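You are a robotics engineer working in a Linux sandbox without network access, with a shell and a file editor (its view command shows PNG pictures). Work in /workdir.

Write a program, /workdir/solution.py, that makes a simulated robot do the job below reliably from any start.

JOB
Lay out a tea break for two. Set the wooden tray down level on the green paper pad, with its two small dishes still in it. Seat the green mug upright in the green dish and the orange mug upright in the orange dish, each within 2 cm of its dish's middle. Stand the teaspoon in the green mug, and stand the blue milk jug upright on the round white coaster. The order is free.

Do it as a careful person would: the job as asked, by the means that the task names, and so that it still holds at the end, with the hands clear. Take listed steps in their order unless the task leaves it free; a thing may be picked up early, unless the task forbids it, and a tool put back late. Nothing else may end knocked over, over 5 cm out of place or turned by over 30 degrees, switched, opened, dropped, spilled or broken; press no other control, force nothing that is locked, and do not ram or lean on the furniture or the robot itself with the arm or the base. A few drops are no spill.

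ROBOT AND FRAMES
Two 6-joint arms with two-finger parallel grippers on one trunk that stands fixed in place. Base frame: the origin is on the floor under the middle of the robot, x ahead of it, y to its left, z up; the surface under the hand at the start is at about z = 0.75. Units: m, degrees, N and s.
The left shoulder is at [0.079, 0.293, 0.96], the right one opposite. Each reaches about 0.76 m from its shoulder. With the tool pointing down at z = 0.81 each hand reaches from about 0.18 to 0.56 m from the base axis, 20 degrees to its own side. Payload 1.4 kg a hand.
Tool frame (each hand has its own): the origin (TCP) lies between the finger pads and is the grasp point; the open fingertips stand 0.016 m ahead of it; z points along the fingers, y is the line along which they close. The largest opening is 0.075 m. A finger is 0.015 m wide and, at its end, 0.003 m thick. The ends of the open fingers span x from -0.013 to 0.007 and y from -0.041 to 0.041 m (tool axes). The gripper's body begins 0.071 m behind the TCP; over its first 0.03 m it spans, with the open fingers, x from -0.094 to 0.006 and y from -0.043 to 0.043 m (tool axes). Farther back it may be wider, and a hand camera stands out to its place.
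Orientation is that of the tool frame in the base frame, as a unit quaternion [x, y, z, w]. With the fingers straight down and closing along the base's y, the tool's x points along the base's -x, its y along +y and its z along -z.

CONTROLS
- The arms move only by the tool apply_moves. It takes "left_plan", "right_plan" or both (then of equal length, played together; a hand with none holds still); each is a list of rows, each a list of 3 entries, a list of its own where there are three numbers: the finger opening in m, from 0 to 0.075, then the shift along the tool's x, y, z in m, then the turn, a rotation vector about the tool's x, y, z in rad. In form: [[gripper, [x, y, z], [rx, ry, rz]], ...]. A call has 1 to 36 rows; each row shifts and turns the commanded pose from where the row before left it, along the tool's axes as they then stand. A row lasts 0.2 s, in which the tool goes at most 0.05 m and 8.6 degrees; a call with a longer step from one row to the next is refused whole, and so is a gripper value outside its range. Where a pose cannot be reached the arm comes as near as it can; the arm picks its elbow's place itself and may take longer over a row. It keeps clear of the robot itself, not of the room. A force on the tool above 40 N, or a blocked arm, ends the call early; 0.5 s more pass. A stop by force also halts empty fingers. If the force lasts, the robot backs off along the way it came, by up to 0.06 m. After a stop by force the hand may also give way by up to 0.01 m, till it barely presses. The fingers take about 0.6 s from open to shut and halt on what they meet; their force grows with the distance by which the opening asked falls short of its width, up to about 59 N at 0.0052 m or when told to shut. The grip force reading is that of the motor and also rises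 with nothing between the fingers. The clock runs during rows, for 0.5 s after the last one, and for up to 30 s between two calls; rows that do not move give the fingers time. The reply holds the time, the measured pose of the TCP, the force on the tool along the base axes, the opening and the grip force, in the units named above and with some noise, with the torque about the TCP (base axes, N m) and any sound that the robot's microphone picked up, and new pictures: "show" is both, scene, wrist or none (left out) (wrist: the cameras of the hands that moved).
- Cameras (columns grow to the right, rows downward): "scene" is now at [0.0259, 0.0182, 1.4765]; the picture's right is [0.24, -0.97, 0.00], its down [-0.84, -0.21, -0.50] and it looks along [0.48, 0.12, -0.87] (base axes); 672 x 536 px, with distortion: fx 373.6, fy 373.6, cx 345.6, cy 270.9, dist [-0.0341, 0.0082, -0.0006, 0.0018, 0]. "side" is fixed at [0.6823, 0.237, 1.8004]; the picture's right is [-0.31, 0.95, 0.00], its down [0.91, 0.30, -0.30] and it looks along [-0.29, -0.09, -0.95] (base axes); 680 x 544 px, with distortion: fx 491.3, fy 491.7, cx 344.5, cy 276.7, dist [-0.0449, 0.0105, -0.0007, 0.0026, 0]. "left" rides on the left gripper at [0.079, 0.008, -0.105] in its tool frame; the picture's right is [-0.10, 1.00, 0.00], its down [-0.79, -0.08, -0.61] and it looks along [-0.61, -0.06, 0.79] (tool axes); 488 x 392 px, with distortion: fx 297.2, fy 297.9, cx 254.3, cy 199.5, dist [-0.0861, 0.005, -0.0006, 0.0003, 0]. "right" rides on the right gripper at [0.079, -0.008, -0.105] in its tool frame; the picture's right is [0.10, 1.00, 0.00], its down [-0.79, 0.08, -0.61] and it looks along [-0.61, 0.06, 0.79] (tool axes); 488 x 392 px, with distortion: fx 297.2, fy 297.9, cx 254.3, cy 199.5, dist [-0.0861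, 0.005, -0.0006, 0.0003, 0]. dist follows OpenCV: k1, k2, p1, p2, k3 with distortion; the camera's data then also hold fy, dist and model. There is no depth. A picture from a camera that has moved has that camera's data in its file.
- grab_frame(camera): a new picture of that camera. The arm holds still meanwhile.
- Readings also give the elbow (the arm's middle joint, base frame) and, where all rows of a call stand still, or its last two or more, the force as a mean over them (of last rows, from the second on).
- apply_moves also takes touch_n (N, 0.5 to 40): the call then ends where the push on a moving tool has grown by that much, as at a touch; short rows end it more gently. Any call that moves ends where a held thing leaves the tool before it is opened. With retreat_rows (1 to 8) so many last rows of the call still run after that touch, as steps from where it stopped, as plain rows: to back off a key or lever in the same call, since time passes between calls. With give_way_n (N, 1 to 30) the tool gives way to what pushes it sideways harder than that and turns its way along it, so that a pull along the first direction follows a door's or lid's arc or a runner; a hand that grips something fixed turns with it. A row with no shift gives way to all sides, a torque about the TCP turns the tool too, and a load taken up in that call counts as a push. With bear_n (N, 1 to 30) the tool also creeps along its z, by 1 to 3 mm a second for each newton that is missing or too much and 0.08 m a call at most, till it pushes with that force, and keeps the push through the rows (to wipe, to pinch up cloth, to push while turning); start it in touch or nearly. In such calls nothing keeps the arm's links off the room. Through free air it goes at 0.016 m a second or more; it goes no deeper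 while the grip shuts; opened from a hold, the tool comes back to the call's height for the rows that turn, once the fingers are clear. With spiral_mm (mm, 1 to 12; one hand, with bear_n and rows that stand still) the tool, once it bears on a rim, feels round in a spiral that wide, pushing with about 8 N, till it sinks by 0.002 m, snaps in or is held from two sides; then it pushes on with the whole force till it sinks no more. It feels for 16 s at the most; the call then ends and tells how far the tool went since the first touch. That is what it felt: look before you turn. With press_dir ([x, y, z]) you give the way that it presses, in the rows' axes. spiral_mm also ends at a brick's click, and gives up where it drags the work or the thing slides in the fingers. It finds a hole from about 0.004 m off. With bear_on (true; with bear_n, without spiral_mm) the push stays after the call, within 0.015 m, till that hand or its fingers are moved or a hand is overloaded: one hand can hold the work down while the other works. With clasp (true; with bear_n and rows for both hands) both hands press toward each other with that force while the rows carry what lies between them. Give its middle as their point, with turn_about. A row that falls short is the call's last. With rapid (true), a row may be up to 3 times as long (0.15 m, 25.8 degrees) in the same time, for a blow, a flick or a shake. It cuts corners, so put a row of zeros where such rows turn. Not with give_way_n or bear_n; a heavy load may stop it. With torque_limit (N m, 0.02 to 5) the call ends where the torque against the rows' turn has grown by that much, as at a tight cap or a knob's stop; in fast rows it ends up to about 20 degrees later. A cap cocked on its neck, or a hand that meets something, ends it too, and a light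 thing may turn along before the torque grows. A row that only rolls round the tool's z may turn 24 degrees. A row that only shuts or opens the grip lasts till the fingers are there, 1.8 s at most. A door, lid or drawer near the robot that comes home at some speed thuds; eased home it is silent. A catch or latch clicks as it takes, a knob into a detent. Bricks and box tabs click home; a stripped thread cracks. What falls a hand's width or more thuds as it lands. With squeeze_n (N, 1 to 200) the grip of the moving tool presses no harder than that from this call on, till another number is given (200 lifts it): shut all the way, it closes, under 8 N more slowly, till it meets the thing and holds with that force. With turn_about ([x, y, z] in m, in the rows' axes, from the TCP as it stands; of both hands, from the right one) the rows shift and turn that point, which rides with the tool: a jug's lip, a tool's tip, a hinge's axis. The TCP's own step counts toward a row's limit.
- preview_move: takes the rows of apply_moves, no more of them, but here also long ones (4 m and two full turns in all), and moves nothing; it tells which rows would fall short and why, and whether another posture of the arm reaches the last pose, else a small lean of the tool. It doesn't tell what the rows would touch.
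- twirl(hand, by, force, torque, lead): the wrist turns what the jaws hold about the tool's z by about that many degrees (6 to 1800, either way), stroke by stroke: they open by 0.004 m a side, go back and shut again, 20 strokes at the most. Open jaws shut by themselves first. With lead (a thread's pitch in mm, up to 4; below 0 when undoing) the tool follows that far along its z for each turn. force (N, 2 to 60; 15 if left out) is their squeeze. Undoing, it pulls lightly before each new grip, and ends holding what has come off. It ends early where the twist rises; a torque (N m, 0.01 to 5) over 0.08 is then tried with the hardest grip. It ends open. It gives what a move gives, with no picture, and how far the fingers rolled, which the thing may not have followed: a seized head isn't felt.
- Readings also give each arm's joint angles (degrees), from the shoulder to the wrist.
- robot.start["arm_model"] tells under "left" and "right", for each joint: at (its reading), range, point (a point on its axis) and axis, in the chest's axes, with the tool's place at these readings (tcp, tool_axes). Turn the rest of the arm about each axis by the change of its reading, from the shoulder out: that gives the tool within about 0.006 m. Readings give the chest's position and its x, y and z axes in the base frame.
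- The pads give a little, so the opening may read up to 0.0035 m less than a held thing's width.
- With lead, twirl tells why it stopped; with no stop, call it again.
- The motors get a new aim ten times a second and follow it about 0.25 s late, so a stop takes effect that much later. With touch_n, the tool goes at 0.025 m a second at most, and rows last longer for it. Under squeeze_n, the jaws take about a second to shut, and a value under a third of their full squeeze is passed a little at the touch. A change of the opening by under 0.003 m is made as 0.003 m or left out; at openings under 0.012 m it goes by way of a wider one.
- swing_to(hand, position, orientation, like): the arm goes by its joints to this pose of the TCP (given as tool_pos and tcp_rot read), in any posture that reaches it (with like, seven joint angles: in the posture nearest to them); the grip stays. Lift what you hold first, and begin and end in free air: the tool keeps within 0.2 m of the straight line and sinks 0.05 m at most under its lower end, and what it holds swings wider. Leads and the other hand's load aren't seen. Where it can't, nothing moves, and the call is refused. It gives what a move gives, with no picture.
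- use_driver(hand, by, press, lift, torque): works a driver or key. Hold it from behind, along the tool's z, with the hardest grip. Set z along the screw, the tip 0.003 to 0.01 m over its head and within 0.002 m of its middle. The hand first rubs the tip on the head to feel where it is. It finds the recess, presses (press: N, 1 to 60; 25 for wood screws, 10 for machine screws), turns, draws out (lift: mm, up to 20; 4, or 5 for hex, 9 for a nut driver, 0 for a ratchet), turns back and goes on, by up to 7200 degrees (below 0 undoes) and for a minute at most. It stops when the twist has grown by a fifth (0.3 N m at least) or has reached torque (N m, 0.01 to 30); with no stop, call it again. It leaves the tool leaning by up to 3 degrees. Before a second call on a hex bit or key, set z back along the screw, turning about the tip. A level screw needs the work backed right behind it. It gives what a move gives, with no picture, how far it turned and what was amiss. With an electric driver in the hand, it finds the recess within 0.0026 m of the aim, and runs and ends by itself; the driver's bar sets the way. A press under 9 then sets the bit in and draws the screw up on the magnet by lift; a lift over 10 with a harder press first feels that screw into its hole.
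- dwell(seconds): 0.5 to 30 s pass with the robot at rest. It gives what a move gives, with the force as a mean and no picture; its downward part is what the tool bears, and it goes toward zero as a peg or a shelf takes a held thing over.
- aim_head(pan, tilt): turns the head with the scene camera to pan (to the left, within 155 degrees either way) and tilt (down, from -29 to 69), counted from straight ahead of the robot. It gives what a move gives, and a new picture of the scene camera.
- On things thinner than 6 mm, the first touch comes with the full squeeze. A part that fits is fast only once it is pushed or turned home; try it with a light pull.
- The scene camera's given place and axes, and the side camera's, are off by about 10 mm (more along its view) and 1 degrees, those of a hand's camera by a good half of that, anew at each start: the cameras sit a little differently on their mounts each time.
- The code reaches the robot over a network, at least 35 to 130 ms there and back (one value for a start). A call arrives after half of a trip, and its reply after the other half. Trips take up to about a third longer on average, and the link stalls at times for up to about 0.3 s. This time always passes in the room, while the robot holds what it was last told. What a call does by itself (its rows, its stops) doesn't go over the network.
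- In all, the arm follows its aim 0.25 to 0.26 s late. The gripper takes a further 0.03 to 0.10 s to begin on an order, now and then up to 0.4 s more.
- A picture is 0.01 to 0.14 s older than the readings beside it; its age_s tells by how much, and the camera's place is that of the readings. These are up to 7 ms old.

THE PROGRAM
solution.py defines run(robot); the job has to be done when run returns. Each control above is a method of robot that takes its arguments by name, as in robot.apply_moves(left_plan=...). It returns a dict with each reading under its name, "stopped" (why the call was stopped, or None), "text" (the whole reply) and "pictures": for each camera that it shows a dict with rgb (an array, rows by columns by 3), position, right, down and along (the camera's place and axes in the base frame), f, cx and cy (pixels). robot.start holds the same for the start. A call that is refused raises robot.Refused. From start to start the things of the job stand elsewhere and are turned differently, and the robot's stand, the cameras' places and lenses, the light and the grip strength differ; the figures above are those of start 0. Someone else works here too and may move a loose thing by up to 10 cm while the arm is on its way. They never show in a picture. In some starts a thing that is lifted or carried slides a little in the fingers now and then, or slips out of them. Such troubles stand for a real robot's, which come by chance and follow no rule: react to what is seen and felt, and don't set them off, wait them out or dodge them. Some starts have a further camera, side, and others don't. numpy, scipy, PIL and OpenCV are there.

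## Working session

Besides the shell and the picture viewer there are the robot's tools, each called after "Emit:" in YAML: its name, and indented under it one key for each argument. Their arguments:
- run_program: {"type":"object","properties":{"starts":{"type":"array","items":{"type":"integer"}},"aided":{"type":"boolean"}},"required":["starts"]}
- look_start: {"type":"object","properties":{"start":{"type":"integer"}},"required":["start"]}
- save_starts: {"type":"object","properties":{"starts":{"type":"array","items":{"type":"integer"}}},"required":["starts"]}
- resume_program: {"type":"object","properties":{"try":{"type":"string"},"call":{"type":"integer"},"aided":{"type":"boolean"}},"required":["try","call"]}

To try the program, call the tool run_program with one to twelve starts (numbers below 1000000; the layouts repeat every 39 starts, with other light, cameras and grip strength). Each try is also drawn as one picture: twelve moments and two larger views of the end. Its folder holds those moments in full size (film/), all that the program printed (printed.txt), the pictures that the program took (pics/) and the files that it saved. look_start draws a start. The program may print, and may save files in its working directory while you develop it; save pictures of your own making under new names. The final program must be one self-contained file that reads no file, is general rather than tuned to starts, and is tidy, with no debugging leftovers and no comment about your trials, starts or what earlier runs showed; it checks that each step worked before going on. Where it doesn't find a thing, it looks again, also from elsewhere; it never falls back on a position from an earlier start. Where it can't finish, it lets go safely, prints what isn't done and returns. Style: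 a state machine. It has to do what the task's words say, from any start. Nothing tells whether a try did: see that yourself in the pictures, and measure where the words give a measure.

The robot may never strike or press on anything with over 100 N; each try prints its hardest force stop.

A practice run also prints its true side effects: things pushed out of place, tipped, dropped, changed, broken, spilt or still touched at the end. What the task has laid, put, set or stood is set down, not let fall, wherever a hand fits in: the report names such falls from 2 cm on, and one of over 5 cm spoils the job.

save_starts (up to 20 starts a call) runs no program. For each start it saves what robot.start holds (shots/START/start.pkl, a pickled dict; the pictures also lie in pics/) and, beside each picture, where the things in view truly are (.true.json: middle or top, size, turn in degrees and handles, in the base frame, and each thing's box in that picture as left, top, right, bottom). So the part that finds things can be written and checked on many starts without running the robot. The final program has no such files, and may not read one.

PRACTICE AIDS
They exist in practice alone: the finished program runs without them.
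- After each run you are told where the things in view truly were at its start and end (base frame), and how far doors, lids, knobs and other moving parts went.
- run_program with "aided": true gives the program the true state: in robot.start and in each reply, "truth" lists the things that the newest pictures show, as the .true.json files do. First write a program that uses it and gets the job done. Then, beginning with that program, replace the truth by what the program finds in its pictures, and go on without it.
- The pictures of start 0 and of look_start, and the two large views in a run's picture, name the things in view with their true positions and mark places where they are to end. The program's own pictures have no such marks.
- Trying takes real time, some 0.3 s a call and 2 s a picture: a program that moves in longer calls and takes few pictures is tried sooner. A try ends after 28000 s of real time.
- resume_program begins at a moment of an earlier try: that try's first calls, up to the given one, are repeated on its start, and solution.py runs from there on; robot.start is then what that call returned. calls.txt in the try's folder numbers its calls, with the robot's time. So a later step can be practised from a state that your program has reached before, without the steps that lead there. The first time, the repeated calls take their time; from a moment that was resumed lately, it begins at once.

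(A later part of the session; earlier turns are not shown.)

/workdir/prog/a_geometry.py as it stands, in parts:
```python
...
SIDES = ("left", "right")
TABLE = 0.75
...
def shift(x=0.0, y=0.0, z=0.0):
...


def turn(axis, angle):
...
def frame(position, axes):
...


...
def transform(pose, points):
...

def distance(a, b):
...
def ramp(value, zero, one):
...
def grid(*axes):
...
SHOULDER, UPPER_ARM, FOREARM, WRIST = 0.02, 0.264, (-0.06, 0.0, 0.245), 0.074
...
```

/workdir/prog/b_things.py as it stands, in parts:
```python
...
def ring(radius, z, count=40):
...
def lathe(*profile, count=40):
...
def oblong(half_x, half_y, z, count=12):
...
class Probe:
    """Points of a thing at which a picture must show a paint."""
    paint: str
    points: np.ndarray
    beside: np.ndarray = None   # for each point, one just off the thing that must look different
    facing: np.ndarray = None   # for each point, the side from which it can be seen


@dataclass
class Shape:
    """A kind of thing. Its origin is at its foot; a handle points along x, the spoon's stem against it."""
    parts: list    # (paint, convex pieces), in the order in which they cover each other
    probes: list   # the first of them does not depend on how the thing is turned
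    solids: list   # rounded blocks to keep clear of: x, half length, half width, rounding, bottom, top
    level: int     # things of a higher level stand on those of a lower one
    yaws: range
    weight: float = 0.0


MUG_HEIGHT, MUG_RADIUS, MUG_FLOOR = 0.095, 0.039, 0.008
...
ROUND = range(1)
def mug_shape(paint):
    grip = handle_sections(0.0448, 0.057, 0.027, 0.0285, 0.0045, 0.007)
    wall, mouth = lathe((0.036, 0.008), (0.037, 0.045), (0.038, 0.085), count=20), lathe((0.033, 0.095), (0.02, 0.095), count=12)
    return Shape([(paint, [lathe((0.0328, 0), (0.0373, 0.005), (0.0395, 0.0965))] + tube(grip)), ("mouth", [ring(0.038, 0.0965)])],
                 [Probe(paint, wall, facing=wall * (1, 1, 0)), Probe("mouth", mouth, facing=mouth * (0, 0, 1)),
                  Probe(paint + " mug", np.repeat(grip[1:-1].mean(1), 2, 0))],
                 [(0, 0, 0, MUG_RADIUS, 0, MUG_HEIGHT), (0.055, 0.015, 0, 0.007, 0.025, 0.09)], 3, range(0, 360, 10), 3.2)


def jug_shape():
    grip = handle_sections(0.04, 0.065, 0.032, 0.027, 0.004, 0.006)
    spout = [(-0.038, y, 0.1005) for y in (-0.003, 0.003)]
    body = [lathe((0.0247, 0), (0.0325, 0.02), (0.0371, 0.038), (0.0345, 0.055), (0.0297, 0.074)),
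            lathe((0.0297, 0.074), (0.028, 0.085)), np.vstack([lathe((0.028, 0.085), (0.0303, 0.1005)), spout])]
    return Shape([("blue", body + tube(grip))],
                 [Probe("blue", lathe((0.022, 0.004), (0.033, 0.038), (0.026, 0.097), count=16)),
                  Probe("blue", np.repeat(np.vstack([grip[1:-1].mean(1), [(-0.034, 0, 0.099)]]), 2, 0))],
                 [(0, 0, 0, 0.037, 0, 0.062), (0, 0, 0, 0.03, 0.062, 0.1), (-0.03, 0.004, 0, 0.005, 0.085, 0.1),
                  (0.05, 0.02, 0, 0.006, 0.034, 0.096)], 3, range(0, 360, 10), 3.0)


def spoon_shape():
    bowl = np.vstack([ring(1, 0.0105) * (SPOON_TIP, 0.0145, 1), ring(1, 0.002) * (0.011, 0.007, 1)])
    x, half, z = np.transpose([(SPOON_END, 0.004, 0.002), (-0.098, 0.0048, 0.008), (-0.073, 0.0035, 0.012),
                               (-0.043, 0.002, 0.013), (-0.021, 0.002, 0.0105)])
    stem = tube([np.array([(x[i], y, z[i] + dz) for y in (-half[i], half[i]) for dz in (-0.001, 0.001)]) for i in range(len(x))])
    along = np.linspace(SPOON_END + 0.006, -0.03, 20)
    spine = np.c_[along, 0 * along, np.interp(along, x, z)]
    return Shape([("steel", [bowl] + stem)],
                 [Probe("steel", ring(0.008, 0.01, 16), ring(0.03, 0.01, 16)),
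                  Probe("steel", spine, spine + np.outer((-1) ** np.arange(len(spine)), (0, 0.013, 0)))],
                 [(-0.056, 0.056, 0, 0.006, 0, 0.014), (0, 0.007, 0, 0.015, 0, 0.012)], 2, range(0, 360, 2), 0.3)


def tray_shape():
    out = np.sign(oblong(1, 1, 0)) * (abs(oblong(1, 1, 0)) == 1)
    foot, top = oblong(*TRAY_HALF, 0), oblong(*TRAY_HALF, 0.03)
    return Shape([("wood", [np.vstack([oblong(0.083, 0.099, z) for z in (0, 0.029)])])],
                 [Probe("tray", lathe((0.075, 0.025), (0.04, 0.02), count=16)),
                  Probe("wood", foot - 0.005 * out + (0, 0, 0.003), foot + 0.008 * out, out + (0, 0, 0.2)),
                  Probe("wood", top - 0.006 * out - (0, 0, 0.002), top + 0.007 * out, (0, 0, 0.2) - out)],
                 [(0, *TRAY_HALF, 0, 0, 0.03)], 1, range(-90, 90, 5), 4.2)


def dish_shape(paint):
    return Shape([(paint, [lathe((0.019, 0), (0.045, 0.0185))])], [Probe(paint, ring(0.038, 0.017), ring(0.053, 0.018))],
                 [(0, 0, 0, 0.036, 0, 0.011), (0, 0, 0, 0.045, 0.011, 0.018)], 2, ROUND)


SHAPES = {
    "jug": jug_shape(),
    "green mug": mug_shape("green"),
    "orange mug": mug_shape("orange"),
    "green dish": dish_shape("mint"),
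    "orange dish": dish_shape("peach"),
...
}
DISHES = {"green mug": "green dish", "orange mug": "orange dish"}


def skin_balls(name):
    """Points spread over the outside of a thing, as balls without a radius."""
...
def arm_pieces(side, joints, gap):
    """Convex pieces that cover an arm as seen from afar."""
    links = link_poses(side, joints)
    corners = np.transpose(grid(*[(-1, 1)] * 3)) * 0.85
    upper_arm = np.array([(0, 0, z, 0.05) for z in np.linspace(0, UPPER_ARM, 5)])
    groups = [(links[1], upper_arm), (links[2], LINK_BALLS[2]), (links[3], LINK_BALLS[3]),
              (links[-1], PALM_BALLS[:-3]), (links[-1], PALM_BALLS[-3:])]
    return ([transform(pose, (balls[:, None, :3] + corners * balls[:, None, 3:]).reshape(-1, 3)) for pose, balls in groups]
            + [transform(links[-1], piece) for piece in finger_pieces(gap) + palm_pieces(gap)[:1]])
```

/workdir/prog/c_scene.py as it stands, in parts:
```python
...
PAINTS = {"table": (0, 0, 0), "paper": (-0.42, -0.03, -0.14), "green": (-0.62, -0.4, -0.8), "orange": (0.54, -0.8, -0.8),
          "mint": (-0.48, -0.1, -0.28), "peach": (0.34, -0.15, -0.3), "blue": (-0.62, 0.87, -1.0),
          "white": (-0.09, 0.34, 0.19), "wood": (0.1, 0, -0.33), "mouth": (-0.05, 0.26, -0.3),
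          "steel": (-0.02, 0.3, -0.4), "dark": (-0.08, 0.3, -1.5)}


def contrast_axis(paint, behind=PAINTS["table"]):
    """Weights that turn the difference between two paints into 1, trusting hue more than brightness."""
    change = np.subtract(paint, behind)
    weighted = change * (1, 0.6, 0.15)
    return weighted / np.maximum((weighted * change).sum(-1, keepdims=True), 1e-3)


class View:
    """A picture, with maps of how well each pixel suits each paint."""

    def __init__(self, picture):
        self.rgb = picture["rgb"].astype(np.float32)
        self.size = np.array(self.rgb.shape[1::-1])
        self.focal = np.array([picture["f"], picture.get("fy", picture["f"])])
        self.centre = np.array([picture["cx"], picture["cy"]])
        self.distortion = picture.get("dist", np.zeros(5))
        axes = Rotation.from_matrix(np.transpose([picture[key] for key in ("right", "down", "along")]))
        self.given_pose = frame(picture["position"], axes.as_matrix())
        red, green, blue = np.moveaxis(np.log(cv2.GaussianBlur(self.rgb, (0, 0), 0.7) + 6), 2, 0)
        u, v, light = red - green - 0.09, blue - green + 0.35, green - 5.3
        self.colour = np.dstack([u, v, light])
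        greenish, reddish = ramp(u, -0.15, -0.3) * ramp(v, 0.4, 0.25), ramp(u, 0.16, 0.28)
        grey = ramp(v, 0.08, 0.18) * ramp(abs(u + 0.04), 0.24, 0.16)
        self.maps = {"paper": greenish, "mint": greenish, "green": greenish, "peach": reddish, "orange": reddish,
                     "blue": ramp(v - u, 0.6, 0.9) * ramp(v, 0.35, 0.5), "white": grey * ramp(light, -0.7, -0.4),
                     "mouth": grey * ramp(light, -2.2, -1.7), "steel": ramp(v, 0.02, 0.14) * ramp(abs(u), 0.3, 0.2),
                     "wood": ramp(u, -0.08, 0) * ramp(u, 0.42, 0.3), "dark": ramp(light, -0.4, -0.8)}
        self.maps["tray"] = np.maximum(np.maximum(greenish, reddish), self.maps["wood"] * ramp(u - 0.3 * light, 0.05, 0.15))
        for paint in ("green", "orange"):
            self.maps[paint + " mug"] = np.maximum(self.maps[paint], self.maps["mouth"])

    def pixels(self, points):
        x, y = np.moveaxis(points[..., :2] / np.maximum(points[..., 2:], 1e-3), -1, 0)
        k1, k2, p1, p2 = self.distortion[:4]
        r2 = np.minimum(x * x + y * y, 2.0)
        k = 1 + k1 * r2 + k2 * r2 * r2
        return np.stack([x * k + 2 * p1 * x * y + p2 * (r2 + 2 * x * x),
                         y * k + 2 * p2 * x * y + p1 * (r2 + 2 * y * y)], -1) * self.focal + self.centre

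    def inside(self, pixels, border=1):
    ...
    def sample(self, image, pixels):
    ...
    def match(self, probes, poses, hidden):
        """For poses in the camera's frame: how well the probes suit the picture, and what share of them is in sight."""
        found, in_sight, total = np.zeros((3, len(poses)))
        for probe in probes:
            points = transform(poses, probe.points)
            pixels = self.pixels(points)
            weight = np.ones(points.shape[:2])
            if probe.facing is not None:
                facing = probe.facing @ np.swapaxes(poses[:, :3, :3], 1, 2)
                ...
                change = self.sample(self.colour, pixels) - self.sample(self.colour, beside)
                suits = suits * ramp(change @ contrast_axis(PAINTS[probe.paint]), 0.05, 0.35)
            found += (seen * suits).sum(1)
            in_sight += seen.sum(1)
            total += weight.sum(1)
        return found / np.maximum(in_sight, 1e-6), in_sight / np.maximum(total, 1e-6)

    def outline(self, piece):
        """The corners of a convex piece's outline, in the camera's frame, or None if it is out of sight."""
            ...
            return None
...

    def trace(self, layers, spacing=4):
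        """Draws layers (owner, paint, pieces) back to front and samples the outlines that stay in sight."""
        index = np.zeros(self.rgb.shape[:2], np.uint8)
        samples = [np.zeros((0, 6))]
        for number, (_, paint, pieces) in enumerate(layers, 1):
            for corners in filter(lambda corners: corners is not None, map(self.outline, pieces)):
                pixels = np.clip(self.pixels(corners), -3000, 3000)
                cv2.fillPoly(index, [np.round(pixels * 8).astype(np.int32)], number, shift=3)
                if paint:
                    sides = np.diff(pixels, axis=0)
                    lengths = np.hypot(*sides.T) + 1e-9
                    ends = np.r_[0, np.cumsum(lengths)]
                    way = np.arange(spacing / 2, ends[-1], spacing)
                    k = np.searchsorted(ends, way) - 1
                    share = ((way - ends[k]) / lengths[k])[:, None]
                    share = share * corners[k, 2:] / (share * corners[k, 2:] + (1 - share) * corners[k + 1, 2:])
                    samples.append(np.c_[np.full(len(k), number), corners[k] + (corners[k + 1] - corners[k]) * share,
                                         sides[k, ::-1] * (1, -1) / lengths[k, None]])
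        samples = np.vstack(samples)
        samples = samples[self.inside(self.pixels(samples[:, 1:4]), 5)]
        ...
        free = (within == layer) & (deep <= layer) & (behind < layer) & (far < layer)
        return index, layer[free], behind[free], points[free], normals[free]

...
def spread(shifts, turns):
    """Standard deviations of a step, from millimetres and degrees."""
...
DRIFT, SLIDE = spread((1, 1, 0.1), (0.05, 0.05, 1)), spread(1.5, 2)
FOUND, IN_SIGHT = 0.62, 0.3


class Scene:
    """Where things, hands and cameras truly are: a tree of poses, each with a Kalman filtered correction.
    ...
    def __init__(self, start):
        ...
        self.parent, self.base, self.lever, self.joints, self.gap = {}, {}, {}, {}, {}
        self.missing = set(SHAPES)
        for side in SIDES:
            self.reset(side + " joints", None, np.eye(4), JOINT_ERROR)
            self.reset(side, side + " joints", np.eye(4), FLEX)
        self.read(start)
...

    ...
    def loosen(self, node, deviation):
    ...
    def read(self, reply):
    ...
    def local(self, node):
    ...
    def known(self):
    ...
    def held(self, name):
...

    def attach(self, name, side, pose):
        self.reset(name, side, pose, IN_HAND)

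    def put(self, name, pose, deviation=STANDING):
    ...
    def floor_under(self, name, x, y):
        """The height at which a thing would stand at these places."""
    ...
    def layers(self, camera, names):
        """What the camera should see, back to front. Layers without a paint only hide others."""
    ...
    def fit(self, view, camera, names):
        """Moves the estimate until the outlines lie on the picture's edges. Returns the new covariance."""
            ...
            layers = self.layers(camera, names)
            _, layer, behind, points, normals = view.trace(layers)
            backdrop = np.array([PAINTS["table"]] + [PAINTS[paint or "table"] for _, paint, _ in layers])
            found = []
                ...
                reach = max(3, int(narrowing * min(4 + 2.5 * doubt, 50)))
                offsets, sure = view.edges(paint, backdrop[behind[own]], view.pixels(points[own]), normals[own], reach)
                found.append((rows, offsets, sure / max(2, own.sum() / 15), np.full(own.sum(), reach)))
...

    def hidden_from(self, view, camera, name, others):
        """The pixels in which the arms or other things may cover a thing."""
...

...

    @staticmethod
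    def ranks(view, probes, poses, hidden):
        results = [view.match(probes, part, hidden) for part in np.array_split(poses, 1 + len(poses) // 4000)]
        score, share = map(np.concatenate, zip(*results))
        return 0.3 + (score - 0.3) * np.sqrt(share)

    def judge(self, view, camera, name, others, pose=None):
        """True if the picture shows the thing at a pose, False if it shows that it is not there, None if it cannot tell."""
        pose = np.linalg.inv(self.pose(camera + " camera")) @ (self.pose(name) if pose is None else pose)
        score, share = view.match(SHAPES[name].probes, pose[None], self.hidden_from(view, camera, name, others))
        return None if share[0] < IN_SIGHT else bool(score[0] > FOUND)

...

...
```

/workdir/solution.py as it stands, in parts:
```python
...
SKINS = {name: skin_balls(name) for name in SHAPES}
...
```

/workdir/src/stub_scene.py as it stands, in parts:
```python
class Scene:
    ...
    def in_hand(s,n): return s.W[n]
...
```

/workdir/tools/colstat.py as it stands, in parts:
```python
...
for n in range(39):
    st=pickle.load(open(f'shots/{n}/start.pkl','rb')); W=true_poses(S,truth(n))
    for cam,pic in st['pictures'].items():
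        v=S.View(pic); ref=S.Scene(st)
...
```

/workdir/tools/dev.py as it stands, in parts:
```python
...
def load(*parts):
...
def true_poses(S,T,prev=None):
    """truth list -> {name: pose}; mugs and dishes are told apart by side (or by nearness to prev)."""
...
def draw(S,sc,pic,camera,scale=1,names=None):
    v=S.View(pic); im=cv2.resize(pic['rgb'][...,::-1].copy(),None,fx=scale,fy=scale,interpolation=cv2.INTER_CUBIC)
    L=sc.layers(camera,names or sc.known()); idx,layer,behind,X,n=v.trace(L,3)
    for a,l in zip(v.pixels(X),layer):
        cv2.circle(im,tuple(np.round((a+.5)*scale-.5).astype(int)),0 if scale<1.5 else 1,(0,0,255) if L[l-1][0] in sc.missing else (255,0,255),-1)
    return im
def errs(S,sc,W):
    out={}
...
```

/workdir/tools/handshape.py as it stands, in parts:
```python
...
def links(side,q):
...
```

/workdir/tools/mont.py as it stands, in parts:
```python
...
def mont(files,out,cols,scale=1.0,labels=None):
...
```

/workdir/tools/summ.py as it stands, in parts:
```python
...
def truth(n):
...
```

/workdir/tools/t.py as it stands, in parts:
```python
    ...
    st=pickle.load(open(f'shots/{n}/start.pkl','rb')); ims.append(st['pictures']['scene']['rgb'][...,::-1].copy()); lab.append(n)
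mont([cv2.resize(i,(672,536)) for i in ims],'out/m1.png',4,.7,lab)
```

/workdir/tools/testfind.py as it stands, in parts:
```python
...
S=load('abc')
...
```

```bash
cd /workdir && python3 - <<'E'
import re
p='prog/b_things.py'; s=open(p).read()
s=s.replace('''    probes: list   # the first of them does not depend on how the thing is turned
''','''    probes: list
''')
s=s.replace('''    yaws: range
    weight''','''    yaws: range    # the turns at which the probes are tried
    weight''')
s=s.replace('''                 [Probe(paint, wall, facing=wall * (1, 1, 0)), Probe("mouth", mouth, facing=mouth * (0, 0, 1)),
                  Probe(paint + " mug", np.repeat(grip[1:-1].mean(1), 2, 0))],
                 [(0, 0, 0, MUG_RADIUS, 0, MUG_HEIGHT), (0.055, 0.015, 0, 0.007, 0.025, 0.09)], 3, range(0, 360, 10), 3.2)''',
'''                 [Probe(paint, wall, facing=wall * (1, 1, 0)), Probe("mouth", mouth, facing=mouth * (0, 0, 1))],
                 [(0, 0, 0, MUG_RADIUS, 0, MUG_HEIGHT), (0.055, 0.015, 0, 0.007, 0.025, 0.09)], 3, ROUND, 3.2)''')
s=s.replace('''                 [Probe("blue", lathe((0.022, 0.004), (0.033, 0.038), (0.026, 0.097), count=16)),
                  Probe("blue", np.repeat(np.vstack([grip[1:-1].mean(1), [(-0.034, 0, 0.099)]]), 2, 0))],''',
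'''                 [Probe("blue", lathe((0.022, 0.004), (0.033, 0.038), (0.026, 0.097), count=16))],''')
s=s.replace('''0.034, 0.096)], 3, range(0, 360, 10), 3.0)''','''0.034, 0.096)], 3, ROUND, 3.0)''')
s=s.replace('''                 [Probe("tray", lathe((0.075, 0.025), (0.04, 0.02), count=16)),
                  Probe("wood", foot''','''                 [Probe("wood", foot''')
s=s.replace("[Probe(paint, ring(0.038, 0.017), ring(0.053, 0.018))]","[Probe(paint, ring(0.035, 0.015), ring(0.054, 0.018))]")
s=s.replace('''DISHES = {"green mug": "green dish", "orange mug": "orange dish"}
''','''DISHES = {"green mug": "green dish", "orange mug": "orange dish"}
VESSELS = ("jug", *DISHES)
PLATE_HALF, PLATE_TOP = (0.15, 0.45), 0.89   # the plate on which the arms stand
''')
s=s.replace('''    upper_arm = np.array([(0, 0, z, 0.05) for z in np.linspace(0, UPPER_ARM, 5)])
    groups = [(links[1], upper_arm),''','''    foot, upper_arm = (np.array([(0, 0, z, 0.055) for z in ends]) for ends in ((-0.05, 0), (0, UPPER_ARM)))
    groups = [(links[0], foot), (links[1], upper_arm),''')
open(p,'w').write(s)

p='prog/c_scene.py'; s=open(p).read()
a=s.index('        self.maps = {"paper"'); b=s.index('    def pixels(self')
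s=s[:a]+'''        self.maps = {"paper": greenish, "mint": greenish, "green": greenish, "peach": reddish, "orange": reddish,
                     "blue": ramp(v - u, 0.6, 0.9) * ramp(v, 0.35, 0.5), "white": grey * ramp(light, -0.7, -0.4),
                     "mouth": grey * ramp(light, -2.2, -1.7), "steel": ramp(v, 0.02, 0.14) * ramp(abs(u), 0.3, 0.2),
                     "wood": ramp(u, -0.08, 0) * ramp(u, 0.42, 0.3), "dark": ramp(light, -0.4, -0.8),
                     "table": ramp(abs(u), 0.16, 0.12) * ramp(v, 0.11, 0.08) * ramp(light, -0.8, -0.6)}

'''+s[b:]
s=s.replace("reddish = ramp(u, -0.15, -0.3) * ramp(v, 0.4, 0.25), ramp(u, 0.16, 0.28)","reddish = ramp(u, -0.15, -0.3) * ramp(v, 0.4, 0.25), ramp(u, 0.14, 0.24)")
s=s.replace('''        """For poses in the camera's frame: how well the probes suit the picture, and what share of them is in sight."""
        found, in_sight, total = np.zeros((3, len(poses)))
''','''        """For poses in the camera's frame: how well the probes suit the picture, and what share of them is in sight."""
        scores, shares = [], []
''')
s=s.replace('''            found += (seen * suits).sum(1)
            in_sight += seen.sum(1)
            total += weight.sum(1)
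        return found / np.maximum(in_sight, 1e-6), in_sight / np.maximum(total, 1e-6)
''','''            scores.append(((seen * suits).sum(1) + FOUND) / (seen.sum(1) + 1))
            shares.append(seen.sum(1) / np.maximum(weight.sum(1), 1e-6))
        return (np.min(scores, 0) + np.mean(scores, 0)) / 2, np.mean(shares, 0)
''')
s=s.replace('''    def trace(self, layers, spacing=4):
        """Draws layers (owner, paint, pieces) back to front and samples the outlines that stay in sight."""
        index = np.zeros(self.rgb.shape[:2], np.uint8)
''','''    def draw(self, layers):
        """For layers (owner, paint, pieces) from back to front: the number of the one that each pixel shows."""
        index = np.zeros(self.rgb.shape[:2], np.uint8)
        for number, (_, _, pieces) in enumerate(layers, 1):
            for corners in self.outlines(pieces):
                cv2.fillPoly(index, [np.round(np.clip(self.pixels(corners), -3000, 3000) * 8).astype(np.int32)], number, shift=3)
        return index

    def trace(self, layers, spacing=4):
        """Samples the outlines that stay in sight: their layer, the layer behind, the point and its normal."""
''')
a=s.index('    def outline(self, piece)'); b=s.index('    def draw(self')
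s=s[:a]+'''    @staticmethod
    def outlines(pieces):
        """The corners of each convex piece's outline, in the camera's frame."""
        for piece in pieces:
            piece = piece[piece[:, 2] > 0.02]
            flat = (piece[:, :2] / piece[:, 2:]).astype(np.float32)
            if len(piece) > 2 and (flat.min(0) < 1.5).all() and (flat.max(0) > -1.5).all():
                corners = cv2.convexHull(flat, returnPoints=False)[:, 0]
                yield piece[np.r_[corners, corners[0]]]

'''+s[b:]
a=s.index('        for number, (_, paint, pieces) in enumerate(layers, 1):\n            for corners in filter'); b=s.index('        samples = np.vstack(samples)')
s=s[:a]+'''        for number, (_, paint, pieces) in enumerate(layers, 1):
            for corners in self.outlines(pieces if paint else ()):
                sides = np.diff(np.clip(self.pixels(corners), -3000, 3000), axis=0)
                lengths = np.hypot(*sides.T) + 1e-9
                ends = np.r_[0, np.cumsum(lengths)]
                way = np.arange(spacing / 2, ends[-1], spacing)
                k = np.searchsorted(ends, way) - 1
                share = ((way - ends[k]) / lengths[k])[:, None]
                share = share * corners[k, 2:] / (share * corners[k, 2:] + (1 - share) * corners[k + 1, 2:])
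                samples.append(np.c_[np.full(len(k), number), corners[k] + (corners[k + 1] - corners[k]) * share,
                                     sides[k, ::-1] * (1, -1) / lengths[k, None]])
'''+s[b:]
s=s.replace("        pixels = self.pixels(points)\n        deep,","        index, pixels = self.draw(layers), self.pixels(points)\n        deep,")
s=s.replace("return index, layer[free]","return layer[free]")
s=s.replace("_, layer, behind, points, normals = view.trace(layers)\n            backdrop = np.array([PAINTS[\"table\"]] + [PAINTS[paint or \"table\"] for _, paint, _ in layers])","layer, behind, points, normals = view.trace(layers)")
s=s.replace("backdrop[behind[own]]","backdrops(layers)[behind[own]]")
s=s.replace('''class View:''','''def backdrops(layers):
    return np.array([PAINTS["table"]] + [PAINTS[paint or "table"] for _, paint, _ in layers])


class View:''')
s=s.replace("FOUND, IN_SIGHT = 0.62, 0.3\n","")
s=s.replace('''"dark": (-0.08, 0.3, -1.5)}
''','''"dark": (-0.08, 0.3, -1.5)}
FOUND, IN_SIGHT = 0.6, 0.3   # the least match, and the least share in sight, at which a thing counts as seen
''')
s=s.replace('''        self.missing = set(SHAPES)
''','''        self.missing = set(SHAPES)
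        self.table_outline = np.zeros((0, 2), np.float32)
''')
s=s.replace('''        for side in SIDES:
            hand = into @ self.pose(side)
''','''        layers.append(("plate", None, [transform(into, oblong(*PLATE_HALF, PLATE_TOP))]))
        for side in SIDES:
            hand = into @ self.pose(side)
''')
a=s.index('    def hidden_from(')
s=s[:a]+'''    def note_table(self, view, camera):
        """Widens the table's outline to the large stretches of bare top that a picture shows."""
        x, y = np.meshgrid(np.arange(-0.2, 1.3, 0.01), np.arange(-1, 1, 0.01))
        spots = transform(np.linalg.inv(self.pose(camera + " camera")), np.dstack([x, y, np.full_like(x, TABLE)]))
        pixels = view.pixels(spots)
        bare = view.inside(pixels) & (spots[..., 2] > 0.1) & (view.sample(view.maps["table"], pixels) > 0.5)
        bare = cv2.morphologyEx(bare.astype(np.uint8), cv2.MORPH_OPEN, np.ones((4, 4), np.uint8))
        stretch = cv2.connectedComponents(bare)[1]
        large = (bare > 0) & (np.bincount(stretch.ravel())[stretch] > 300)
        if large.any():
            self.table_outline = cv2.convexHull(np.vstack([self.table_outline, np.c_[x[large], y[large]]]).astype(np.float32))[:, 0]

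    def table_room(self, poses):
        """How far poses are within the table's outline."""
        sides = np.roll(self.table_outline, -1, 0) - self.table_outline
        inward = sides[:, ::-1] * (-1, 1) / np.hypot(*sides.T)[:, None]
        return (poses[..., :2, 3] @ inward.T - (self.table_outline * inward).sum(1)).min(-1, initial=1.0)

    def hidden_from(self, view, camera, name, others):
        """The pixels in which the robot or other things may cover a thing."""
        return view.draw(self.layers(camera, [other for other in others if other != name and {name, other} != set(DISHES.values())
                                              and SHAPES[other].level >= SHAPES[name].level])).clip(0, 1)

    def search(self, view, camera, name, others):
        """The pose, on the table within the arms' reach, at which a standing thing suits the picture best."""
        shape, into = SHAPES[name], np.linalg.inv(self.pose(camera + " camera"))
        hidden = self.hidden_from(view, camera, name, others)
        x, y = grid(np.arange(0.05, 0.96, 0.005), np.arange(-0.75, 0.75, 0.005))
        poses = shift(x, y, self.floor_under(name, x, y))
        likely = (np.hypot(x - 0.06, abs(y) - 0.3) < 0.88) & (self.table_room(poses) > 0)
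        if name == "tray":
            for dish in set(DISHES.values()) & set(others):
                likely &= distance(poses, self.pose(dish)) < 0.07
        poses = poses[likely]
        if name != "tray" and len(shape.yaws) > 1:
            poses = poses[np.argsort(-self.ranks(view, shape.probes[:1], into @ poses, hidden))[:300]]
        poses = (poses[:, None] @ turn("z", np.array(shape.yaws))).reshape(-1, 4, 4)
        return poses[self.ranks(view, shape.probes, into @ poses, hidden).argmax()] if len(poses) else None

    @staticmethod
    def ranks(view, probes, poses, hidden):
        results = [view.match(probes, part, hidden) for part in np.array_split(poses, 1 + len(poses) // 4000) if len(part)]
        return np.concatenate([[]] + [0.3 + (score - 0.3) * np.sqrt(share) for score, share in results])

    def handle_turn(self, view, camera, name, others):
        """By how much a vessel must be turned for its handle to lie where the picture shows one."""
        paint, pieces = SHAPES[name].parts[0]
        below = self.layers(camera, [other for other in others if other not in VESSELS])
        behind = backdrops(below)[view.draw(below)]
        level = ((view.colour - behind) * contrast_axis(PAINTS[paint], behind)).sum(2)
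        gain = (ramp(level, 0.2, 0.6) * view.maps[paint] - 0.4) * (self.hidden_from(view, camera, name, others) == 0)
        pose, angles = np.linalg.inv(self.pose(camera + " camera")) @ self.pose(name), np.arange(0, 360, 10)
        areas = np.array([gain[view.draw([(name, paint, [transform(pose @ turn("z", angle), piece) for piece in pieces])]) > 0].sum()
                          for angle in angles]) * (pose[2, 3] / view.focal[0]) ** 2
        return angles[np.argmax(areas + 3e-5 * (angles == 0))]

    def judge(self, view, camera, name, others, pose=None):
        """True if the picture shows the thing at a pose, False if it shows that it is not there, None if it cannot tell."""
        pose = np.linalg.inv(self.pose(camera + " camera")) @ (self.pose(name) if pose is None else pose)
        score, share = view.match(SHAPES[name].probes, pose[None], self.hidden_from(view, camera, name, others))
        return None if share[0] < IN_SIGHT else bool(score[0] > FOUND)

    def observe(self, picture, camera, wanted=()):
        """Updates the estimate from a picture, and searches it for wanted things that are not where they were.

        Returns the names of the things that it shows.
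        """
        view = View(picture)
        if camera not in SIDES:
            self.base[camera + " camera"] = view.given_pose
            self.note_table(view, camera)
        for name in self.known():
            self.loosen(name, SLIDE if self.parent[name] in SIDES else DRIFT)
        wanted = [name for name in SHAPES if name in wanted and not (name in self.base and self.held(name))]
        names = [name for name in self.known() if name not in self.missing]
        prior = self.mean.copy()

        def refit():
            self.mean = prior.copy()
            return self.fit(view, camera, names)

        def move(name, pose):
            self.put(name, pose)
            prior[self.slot[name]] = 0

        covariance = refit()
        gone = [name for name in names if self.judge(view, camera, name, names) is False]
        if gone:
            names = [name for name in names if name not in gone]
            covariance = refit()
        sought = [name for name in wanted if name not in names]
        for name in sought:
            pose = self.search(view, camera, name, names)
            if pose is not None and self.judge(view, camera, name, names, pose):
                move(name, pose)
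                names.append(name)
        if set(sought) & set(names):
            for name in DISHES.values():
                if name in self.base and "tray" in self.base and self.parent[name] is None:
                    move(name, self.pose(name))
            covariance = refit()
        for name in set(wanted) & set(names) & set(VESSELS):
            angle = self.handle_turn(view, camera, name, names)
            if angle:
                move(name, self.pose(name) @ turn("z", angle))
                covariance = refit()
        self.covariance = covariance
        shown = {name for name in names if self.judge(view, camera, name, names)}
        self.missing = (self.missing | set(sought)) - shown
        return shown
'''
s=s.replace('''    def attach(self''','''    def in_hand(self, name):
        return self.local(name)

    def attach(self''')
open(p,'w').write(s)
p='tools/dev.py'; s=open(p).read(); s=s.replace("idx,layer,behind,X,n=v.trace(L,3)","layer,behind,X,n=v.trace(L,3)")
s=s.replace("    return im\n","""    if len(sc.table_outline):
        P=v.pixels(S.transform(np.linalg.inv(sc.pose(camera+' camera')),np.c_[sc.table_outline,np.full(len(sc.table_outline),.75)]))
        cv2.polylines(im,[np.round(np.clip(P,-3000,3000)*scale).astype(np.int32)],True,(255,128,0),1)
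    return im
""")
open(p,'w').write(s)
E
(python3 tools/testfind.py scene $(seq 0 2 38) > out/a.txt 2>&1 &  python3 tools/testfind.py scene $(seq 1 2 38) > out/b.txt 2>&1; wait); cat out/a.txt out/b.txt | cut -c1-260
```

```text
2 5.0s green mug [ -2.   0.   0. 148.] (0.84,1.00) orange mug [ 3. -5. -0. 92.] (0.88,0.78) spoon [ 115.  -50.    0. -144.] (0.60,0.60)
6 5.1s green mug [ 23. -11.  -0. -70.] (0.86,0.36) MISS orange dish (0.51,1.00)
8 6.1s MISS jug (0.61,0.50) green mug [ 5.  4. -0. 91.] (0.71,0.60) orange mug [-8. -1. -0. 79.] (0.73,0.77) spoon [-127. -187.   -0.  -46.] (0.32,0.81)
10 6.0s orange dish [ 28. -10.   0.   0.] (0.42,1.00)
12 5.5s tray [-13.  -7.   0.   0.] (0.68,0.49) spoon [127. 955.   0. 118.] (0.60,0.00)
14 6.5s orange mug [ 0. -4. -0. 22.] (0.92,0.90)
16 5.1s green mug [  0.   1.   0. 130.] (0.79,1.00) MISS orange dish (0.56,1.00) MISS spoon (0.39,0.57)
18 5.9s orange mug [ 1. -4. -0. 91.] (0.66,0.58) spoon [-197. -113.    0.  178.] (0.65,0.03)
20 6.1s orange mug [-8.  1. -0. 25.] (0.93,0.94)
22 6.5s MISS green mug (0.85,0.47) spoon [119. -22.   0. 171.] (0.85,0.75)
24 6.1s MISS orange mug (0.71,0.54) MISS spoon (0.41,0.84)
26 4.5s jug [  1.   2.  -0. 114.] (0.77,1.00)
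30 4.5s jug [  6.   0.  -0. -64.] (0.80,1.00) orange mug [ -2.   0.  -0. -54.] (0.85,0.53) spoon [-148.  278.    7.  -64.] (0.67,0.68)
32 6.3s jug [  1.   6.  -0. -73.] (0.75,0.96) MISS green mug (0.60,1.00) orange mug [-3. -3. -0. 19.] (0.81,0.77) spoon [-149.  776.    0.  -22.] (0.60,0.00)
34 4.6s MISS spoon (0.57,0.42)
36 6.8s jug [  1.  -0.  -0. -54.] (0.82,1.00) spoon [-168.  720.    0.    4.] (0.60,0.00)
38 3.2s MISS jug (0.81,0.48)
jug [0.75 0.77 0.85] 11
green mug [0.6  0.71 0.83] 15
orange mug [0.55 0.68 0.88] 15
green dish [0.97 0.98 0.99] 20
orange dish [0.42 0.54 0.81] 17
tray [0.64 0.86 0.94] 19
pad [0.95 0.96 0.98] 20
coaster [0.91 0.99 0.99] 19
spoon [0.32 0.38 0.7 ] 10
1 5.3s green mug [-7.  0. -0. 90.] (0.62,0.31) orange dish [14. -6. -0.  0.] (0.50,1.00) MISS spoon (0.50,0.68)
3 4.2s orange mug [ 0. -3. -0. 91.] (0.74,0.49) spoon [  0.  -9.  -0. 124.] (0.51,1.00)
5 5.4s green mug [-1.  1. -0. 90.] (0.76,0.65) spoon [   0.   -5.    0. -170.] (0.88,0.88)
9 5.5s orange mug [ -0.   0.   0. -25.] (0.89,1.00) MISS spoon (0.75,0.57)
15 5.1s jug [ -4.   5.  -0. -30.] (0.78,0.83) green mug [-6. -1. -0. 91.] (0.57,0.81) orange dish [28. -8.  0.  0.] (0.46,1.00)
19 5.8s orange mug [-2. -2. -0. 21.] (0.79,0.60)
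21 5.1s MISS coaster (0.47,1.00)
23 5.6s orange mug [ 3. -4. -0. 89.] (0.91,0.52)
27 5.0s green mug [  1.   1.  -0. 161.] (0.85,0.38)
31 6.6s orange mug [-7.  1. -0. 90.] (0.87,0.73)
33 4.4s MISS orange mug (0.82,0.51)
35 5.9s orange dish [-254. -316.    0.    0.] (0.26,0.07) MISS tray (0.97,0.56) spoon [-113.  279.    7. -133.] (0.60,0.00)
37 5.9s spoon [55. 50.  0.  4.] (0.25,0.20)
jug [0.74 0.77 0.84] 9
green mug [0.57 0.7  0.8 ] 11
orange mug [0.79 0.8  0.89] 15
green dish [0.99 0.99 0.99] 19
orange dish [0.46 0.57 0.75] 17
tray [0.5  0.65 0.94] 19
pad [0.97 0.98 0.99] 19
coaster [0.47 0.98 0.99] 13
spoon [0.5  0.52 0.86] 12
```

```bash
cd /workdir && cat > tools/crops.py <<'E'
from dev import *
S=load('abc')
ims=[];lab=[]
for spec in sys.argv[1:]:
    n,cam,k,mp=spec.split(':'); k=k.replace('_',' ')
    st=pickle.load(open(f'shots/{n}/start.pkl','rb')); W=true_poses(S,truth(int(n))); pic=st['pictures'][cam]; v=S.View(pic); ref=S.Scene(st)
    if cam not in S.SIDES: ref.base[cam+' camera']=v.given_pose
    for q in S.SHAPES: ref.put(q,W[q],S.spread(.1,.1))
    ref.fit(v,cam,list(S.SHAPES)); T=np.linalg.inv(ref.pose(cam+' camera'))@W[k]
    c=v.pixels(S.transform(T,S.SKINS[k][:,:3])).mean(0); R=int(.085*v.focal[0]/T[2,3]); sc=110/R
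    M=np.array([[sc,0,110-c[0]*sc],[0,sc,110-c[1]*sc]])
    a=cv2.warpAffine(pic['rgb'][...,::-1].copy(),M,(220,220),flags=cv2.INTER_CUBIC)
    b=cv2.cvtColor(cv2.warpAffine((v.maps[mp]*255).astype(np.uint8),M,(220,220)),cv2.COLOR_GRAY2BGR)
    for p in S.SHAPES[k].probes:
        for pts,col in ((p.points,(0,0,255)),(p.beside,(255,128,0))):
            if pts is not None:
                for q in v.pixels(S.transform(T,pts)): cv2.circle(b,tuple(np.round(M@[*q,1]).astype(int)),1,col,-1)
    ims.append(np.vstack([a,b])); lab.append(n)
mont(ims,'out/m1.png',min(7,len(ims)),1,lab)
E
python3 tools/crops.py 6:scene:orange_dish:peach 10:scene:orange_dish:peach 15:scene:orange_dish:peach 2:scene:green_mug:green 32:scene:green_mug:green 16:scene:green_mug:green 26:scene:jug:blue 8:scene:spoon:steel 16:scene:spoon:steel 24:scene:spoon:steel 3:scene:spoon:steel 5:scene:spoon:steel 22:scene:spoon:steel 21:scene:coaster:white
```

```text
(no output)
```

View /workdir/out/m1.png

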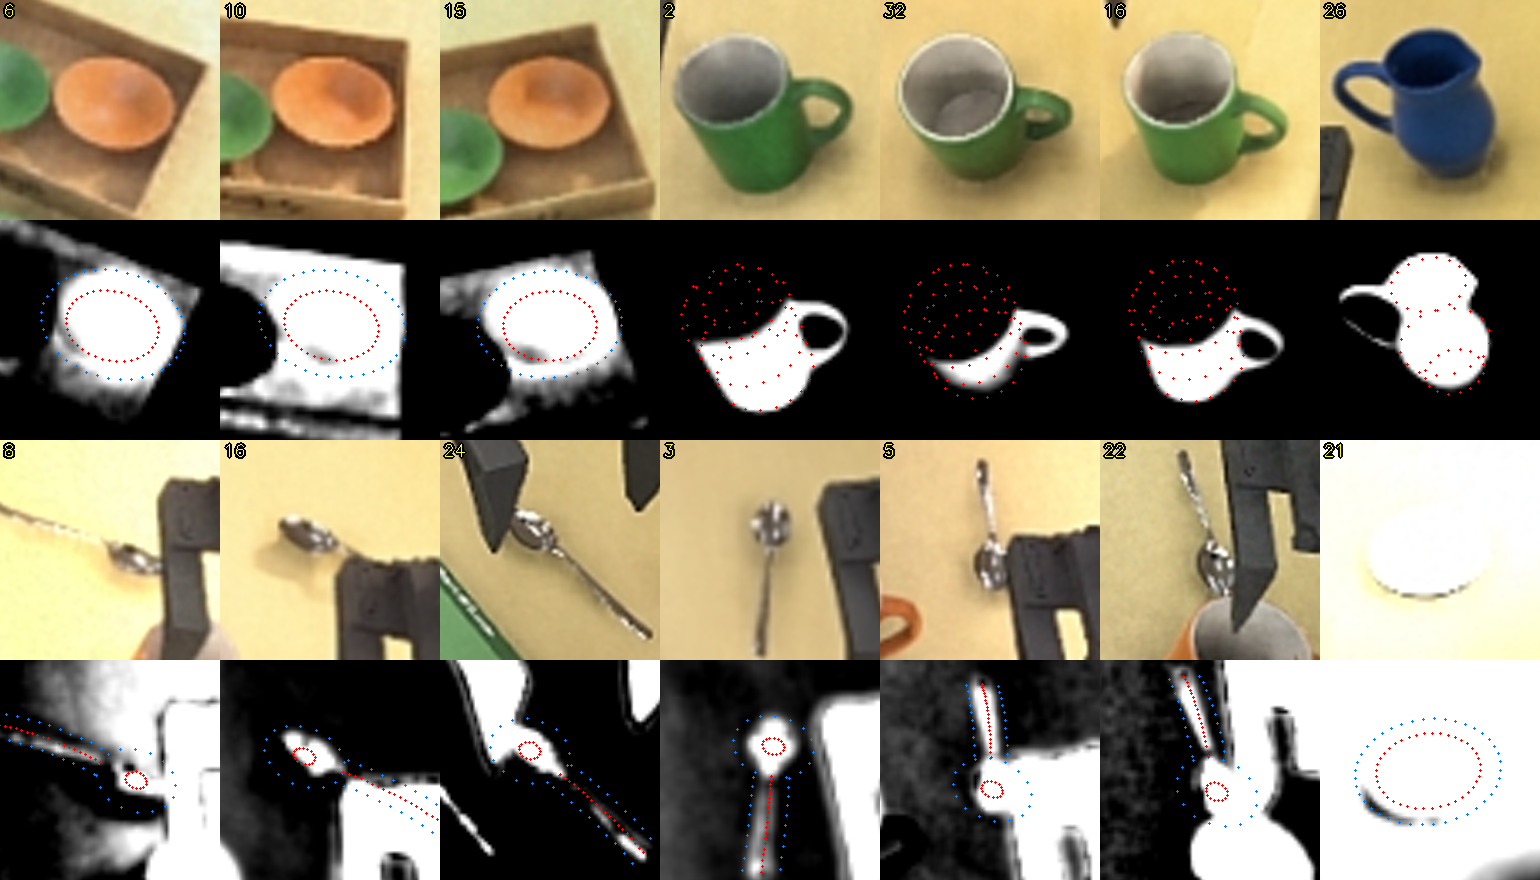

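```bash
cd /workdir && python3 - <<'E'
p='prog/b_things.py'; s=open(p).read()
s=s.replace('''can be seen

''','''can be seen
    against: str = "table"      # the paint that is expected beside it

''')
s=s.replace("[Probe(paint, ring(0.035, 0.015), ring(0.054, 0.018))]",'[Probe(paint, ring(0.035, 0.015), ring(0.054, 0.018), against="wood")]')
s=s.replace("(0, 0.007, 0, 0.015, 0, 0.012)], 2, range(0, 360, 2), 0.3)","(0, 0.007, 0, 0.015, 0, 0.012)], 1, range(0, 360, 2), 0.3)")
s=s.replace("lathe((0.036, 0.008), (0.037, 0.045), (0.038, 0.085), count=20), lathe((0.033, 0.095), (0.02, 0.095), count=12)","lathe((0.034, 0.015), (0.036, 0.045), (0.038, 0.08), count=20), lathe((0.031, 0.095), (0.02, 0.095), count=12)")
s=s.replace("lathe((0.022, 0.004), (0.033, 0.038), (0.026, 0.097), count=16)","lathe((0.019, 0.008), (0.031, 0.038), (0.024, 0.097), count=16)")
open(p,'w').write(s)
p='prog/c_scene.py'; s=open(p).read()
s=s.replace('"wood": (0.1, 0, -0.33)','"wood": (0.12, 0, -0.5)').replace('"peach": (0.34, -0.15, -0.3)','"peach": (0.34, -0.15, -0.35)')
s=s.replace("contrast_axis(PAINTS[probe.paint])","contrast_axis(PAINTS[probe.paint], PAINTS[probe.against])")
s=s.replace('def contrast_axis(paint, behind=PAINTS["table"]):','def contrast_axis(paint, behind):')
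s=s.replace('''"green": greenish, "peach": reddish, "orange": reddish,
''','''"green": ramp(u + 0.15 * v, -0.1, -0.22) * ramp(v, 0.2, 0.1),
                     "peach": reddish * ramp(u - 0.8 * v + 0.3 * light, -0.05, 0.1), "orange": reddish,
''')
s=s.replace('"steel": ramp(v, 0.02, 0.14) * ramp(abs(u), 0.3, 0.2)','"steel": ramp(v, -0.15, -0.05) * ramp(abs(u), 0.3, 0.2)')
s=s.replace('''        gain = (ramp(level, 0.2, 0.6) * view.maps[paint] - 0.4) * (self''','''        near_paint = cv2.dilate(view.maps[paint], np.ones((5, 5), np.uint8))
        gain = (ramp(level, 0.1, 0.5) * near_paint - 0.3) * (self''')
s=s.replace('''        if name == "tray":
            for dish in set(DISHES.values()) & set(others):
                likely &= distance(poses, self.pose(dish)) < 0.07
''','''        for other in others:
            if {name, other} <= {"tray", *DISHES.values()}:
                likely &= distance(poses, self.pose(other)) < (0.08 if "tray" in (name, other) else 0.15)
''')
open(p,'w').write(s)
E
cat > tools/t.py <<'E'
from dev import *
S=load('abc'); ims=[]
for n,k in ((2,'green mug'),(16,'green mug'),(26,'jug'),(36,'jug'),(14,'orange mug'),(20,'orange mug')):
    st=pickle.load(open(f'shots/{n}/start.pkl','rb')); sc=S.Scene(st); W=true_poses(S,truth(n)); pic=st['pictures']['scene']
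    sc.observe(pic,'scene',S.SHAPES); print(n,errs(S,sc,W)[k]); im=draw(S,sc,pic,'scene',4)
    c=(S.View(pic).pixels((np.linalg.inv(sc.pose('scene camera'))@sc.pose(k)@S.shift(z=.05))[:3,3])*4).astype(int); ims.append(im[c[1]-130:c[1]+130,c[0]-150:c[0]+150])
mont(ims,'out/m1.png',6)
E
python3 tools/t.py
```

```text
2 [-8.8289 10.9341  0.0073  2.0789]
16 [-4.6123 19.8343  0.0283 -1.0872]
26 [18.6548  9.9074 -0.019   1.6742]
36 [-15.4394 -12.48    -0.0113   1.1706]
14 [ 2.4185 11.409  -0.0284 21.2959]
20 [ -3.8123 -12.0775  -0.0225  -3.9697]
```

View /workdir/out/m1.png

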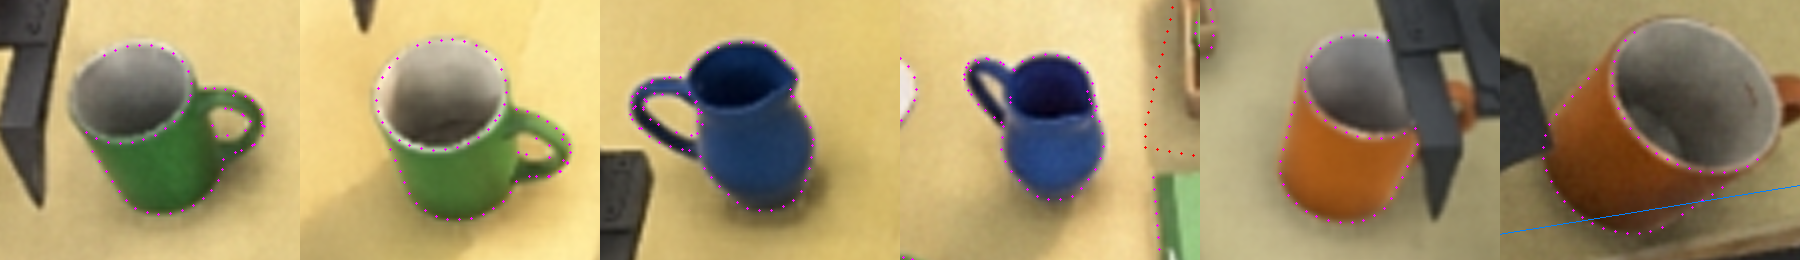

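```bash
cd /workdir && (python3 tools/testfind.py scene $(seq 0 2 38) > out/a.txt 2>&1 &  python3 tools/testfind.py scene $(seq 1 2 38) > out/b.txt 2>&1; wait); cat out/a.txt out/b.txt | cut -c1-260
```

```text
2 4.7s orange mug [ 4. -6. -0. 91.] (0.90,0.80) MISS spoon (0.79,0.60)
6 3.8s green mug [ 19. -11.  -0. -63.] (0.94,0.35)
8 5.2s MISS jug (0.80,0.50) spoon [-129. -188.   -0.  -56.] (0.52,0.81)
10 4.4s orange dish [ 25. -10.   0.   0.] (0.77,1.00) spoon [-207.  -79.    0. -123.] (0.60,0.00)
14 6.3s orange mug [ 0. -4. -0. 22.] (0.97,0.92) spoon [-236.  918.    0. -177.] (0.60,0.00)
16 5.2s MISS spoon (0.69,0.57)
18 4.5s orange mug [ 3. -4. -0. 90.] (0.74,0.60)
20 6.8s orange mug [-9.  2. -0. 25.] (0.98,0.94)
22 4.1s green mug [  9.  -9.   0. 159.] (0.90,0.45)
24 5.7s orange mug [-1. -3. -0. 90.] (0.85,0.52)
30 5.3s orange mug [ -1.  -0.  -0. -64.] (0.87,0.51)
32 6.9s spoon [-159.  771.    0.  -28.] (0.60,0.00)
34 4.1s MISS spoon (0.57,0.42)
36 5.7s MISS tray (0.59,0.57) spoon [-170.  715.    0.    6.] (0.60,0.00)
38 3.2s MISS jug (0.98,0.50)
jug [0.86 0.92 0.96] 11
green mug [0.75 0.87 0.95] 15
orange mug [0.59 0.76 0.9 ] 15
green dish [0.97 0.98 0.99] 20
orange dish [0.77 0.89 0.98] 17
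tray [0.59 0.83 0.93] 19
pad [0.95 0.96 0.99] 20
coaster [0.91 0.99 0.99] 19
spoon [0.52 0.67 0.95] 10
1 6.4s green mug [-7. -4.  0. 90.] (0.69,0.33) MISS spoon (0.76,0.68)
5 3.9s green mug [ 0.  0.  0. 91.] (0.96,0.67) spoon [-139.  -12.    0.   -5.] (0.91,0.88)
9 5.2s orange mug [  0.   0.   0. -46.] (0.95,1.00) MISS spoon (0.82,0.57)
15 5.0s MISS jug (0.87,0.85)
19 4.6s green mug [ -63. -142.    0.   89.] (0.60,0.00)
21 5.3s MISS coaster (0.47,1.00) spoon [-177.   76.    0.  -91.] (0.66,0.40)
23 6.5s MISS orange mug (0.92,0.51) spoon [-149.  880.    0.    5.] (0.60,0.00)
31 5.5s orange mug [-8.  1.  0. 90.] (0.92,0.75)
33 4.4s MISS orange mug (0.80,0.50)
37 4.3s spoon [ -96.   63.    0. -175.] (0.69,0.23)
jug [0.87 0.92 0.96] 9
green mug [0.61 0.82 0.97] 11
orange mug [0.8  0.82 0.92] 15
green dish [0.99 0.99 0.99] 19
orange dish [0.83 0.9  0.97] 17
tray [0.49 0.61 0.93] 19
pad [0.97 0.98 0.99] 19
coaster [0.47 0.98 0.99] 13
spoon [0.66 0.76 0.94] 12
```

```bash
cd /workdir && python3 tools/testfind.py scene 10 15 21 5 32 36 > /dev/null; cat > tools/t.py <<'E'
from dev import *
S=load('abc'); out=[]
for n in range(39):
    W=true_poses(S,truth(n)); p=W['pad']; t=W['tray']
    out.append([S.distance(W[k],p) for k in ('spoon','jug','green mug','orange mug','coaster','tray')]+[S.distance(W['spoon'],t)])
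print(np.max(out,0))
E
python3 tools/t.py
```

```text
[0.5133 0.5171 0.4265 0.4179 0.5208 0.3268 0.4117]
```

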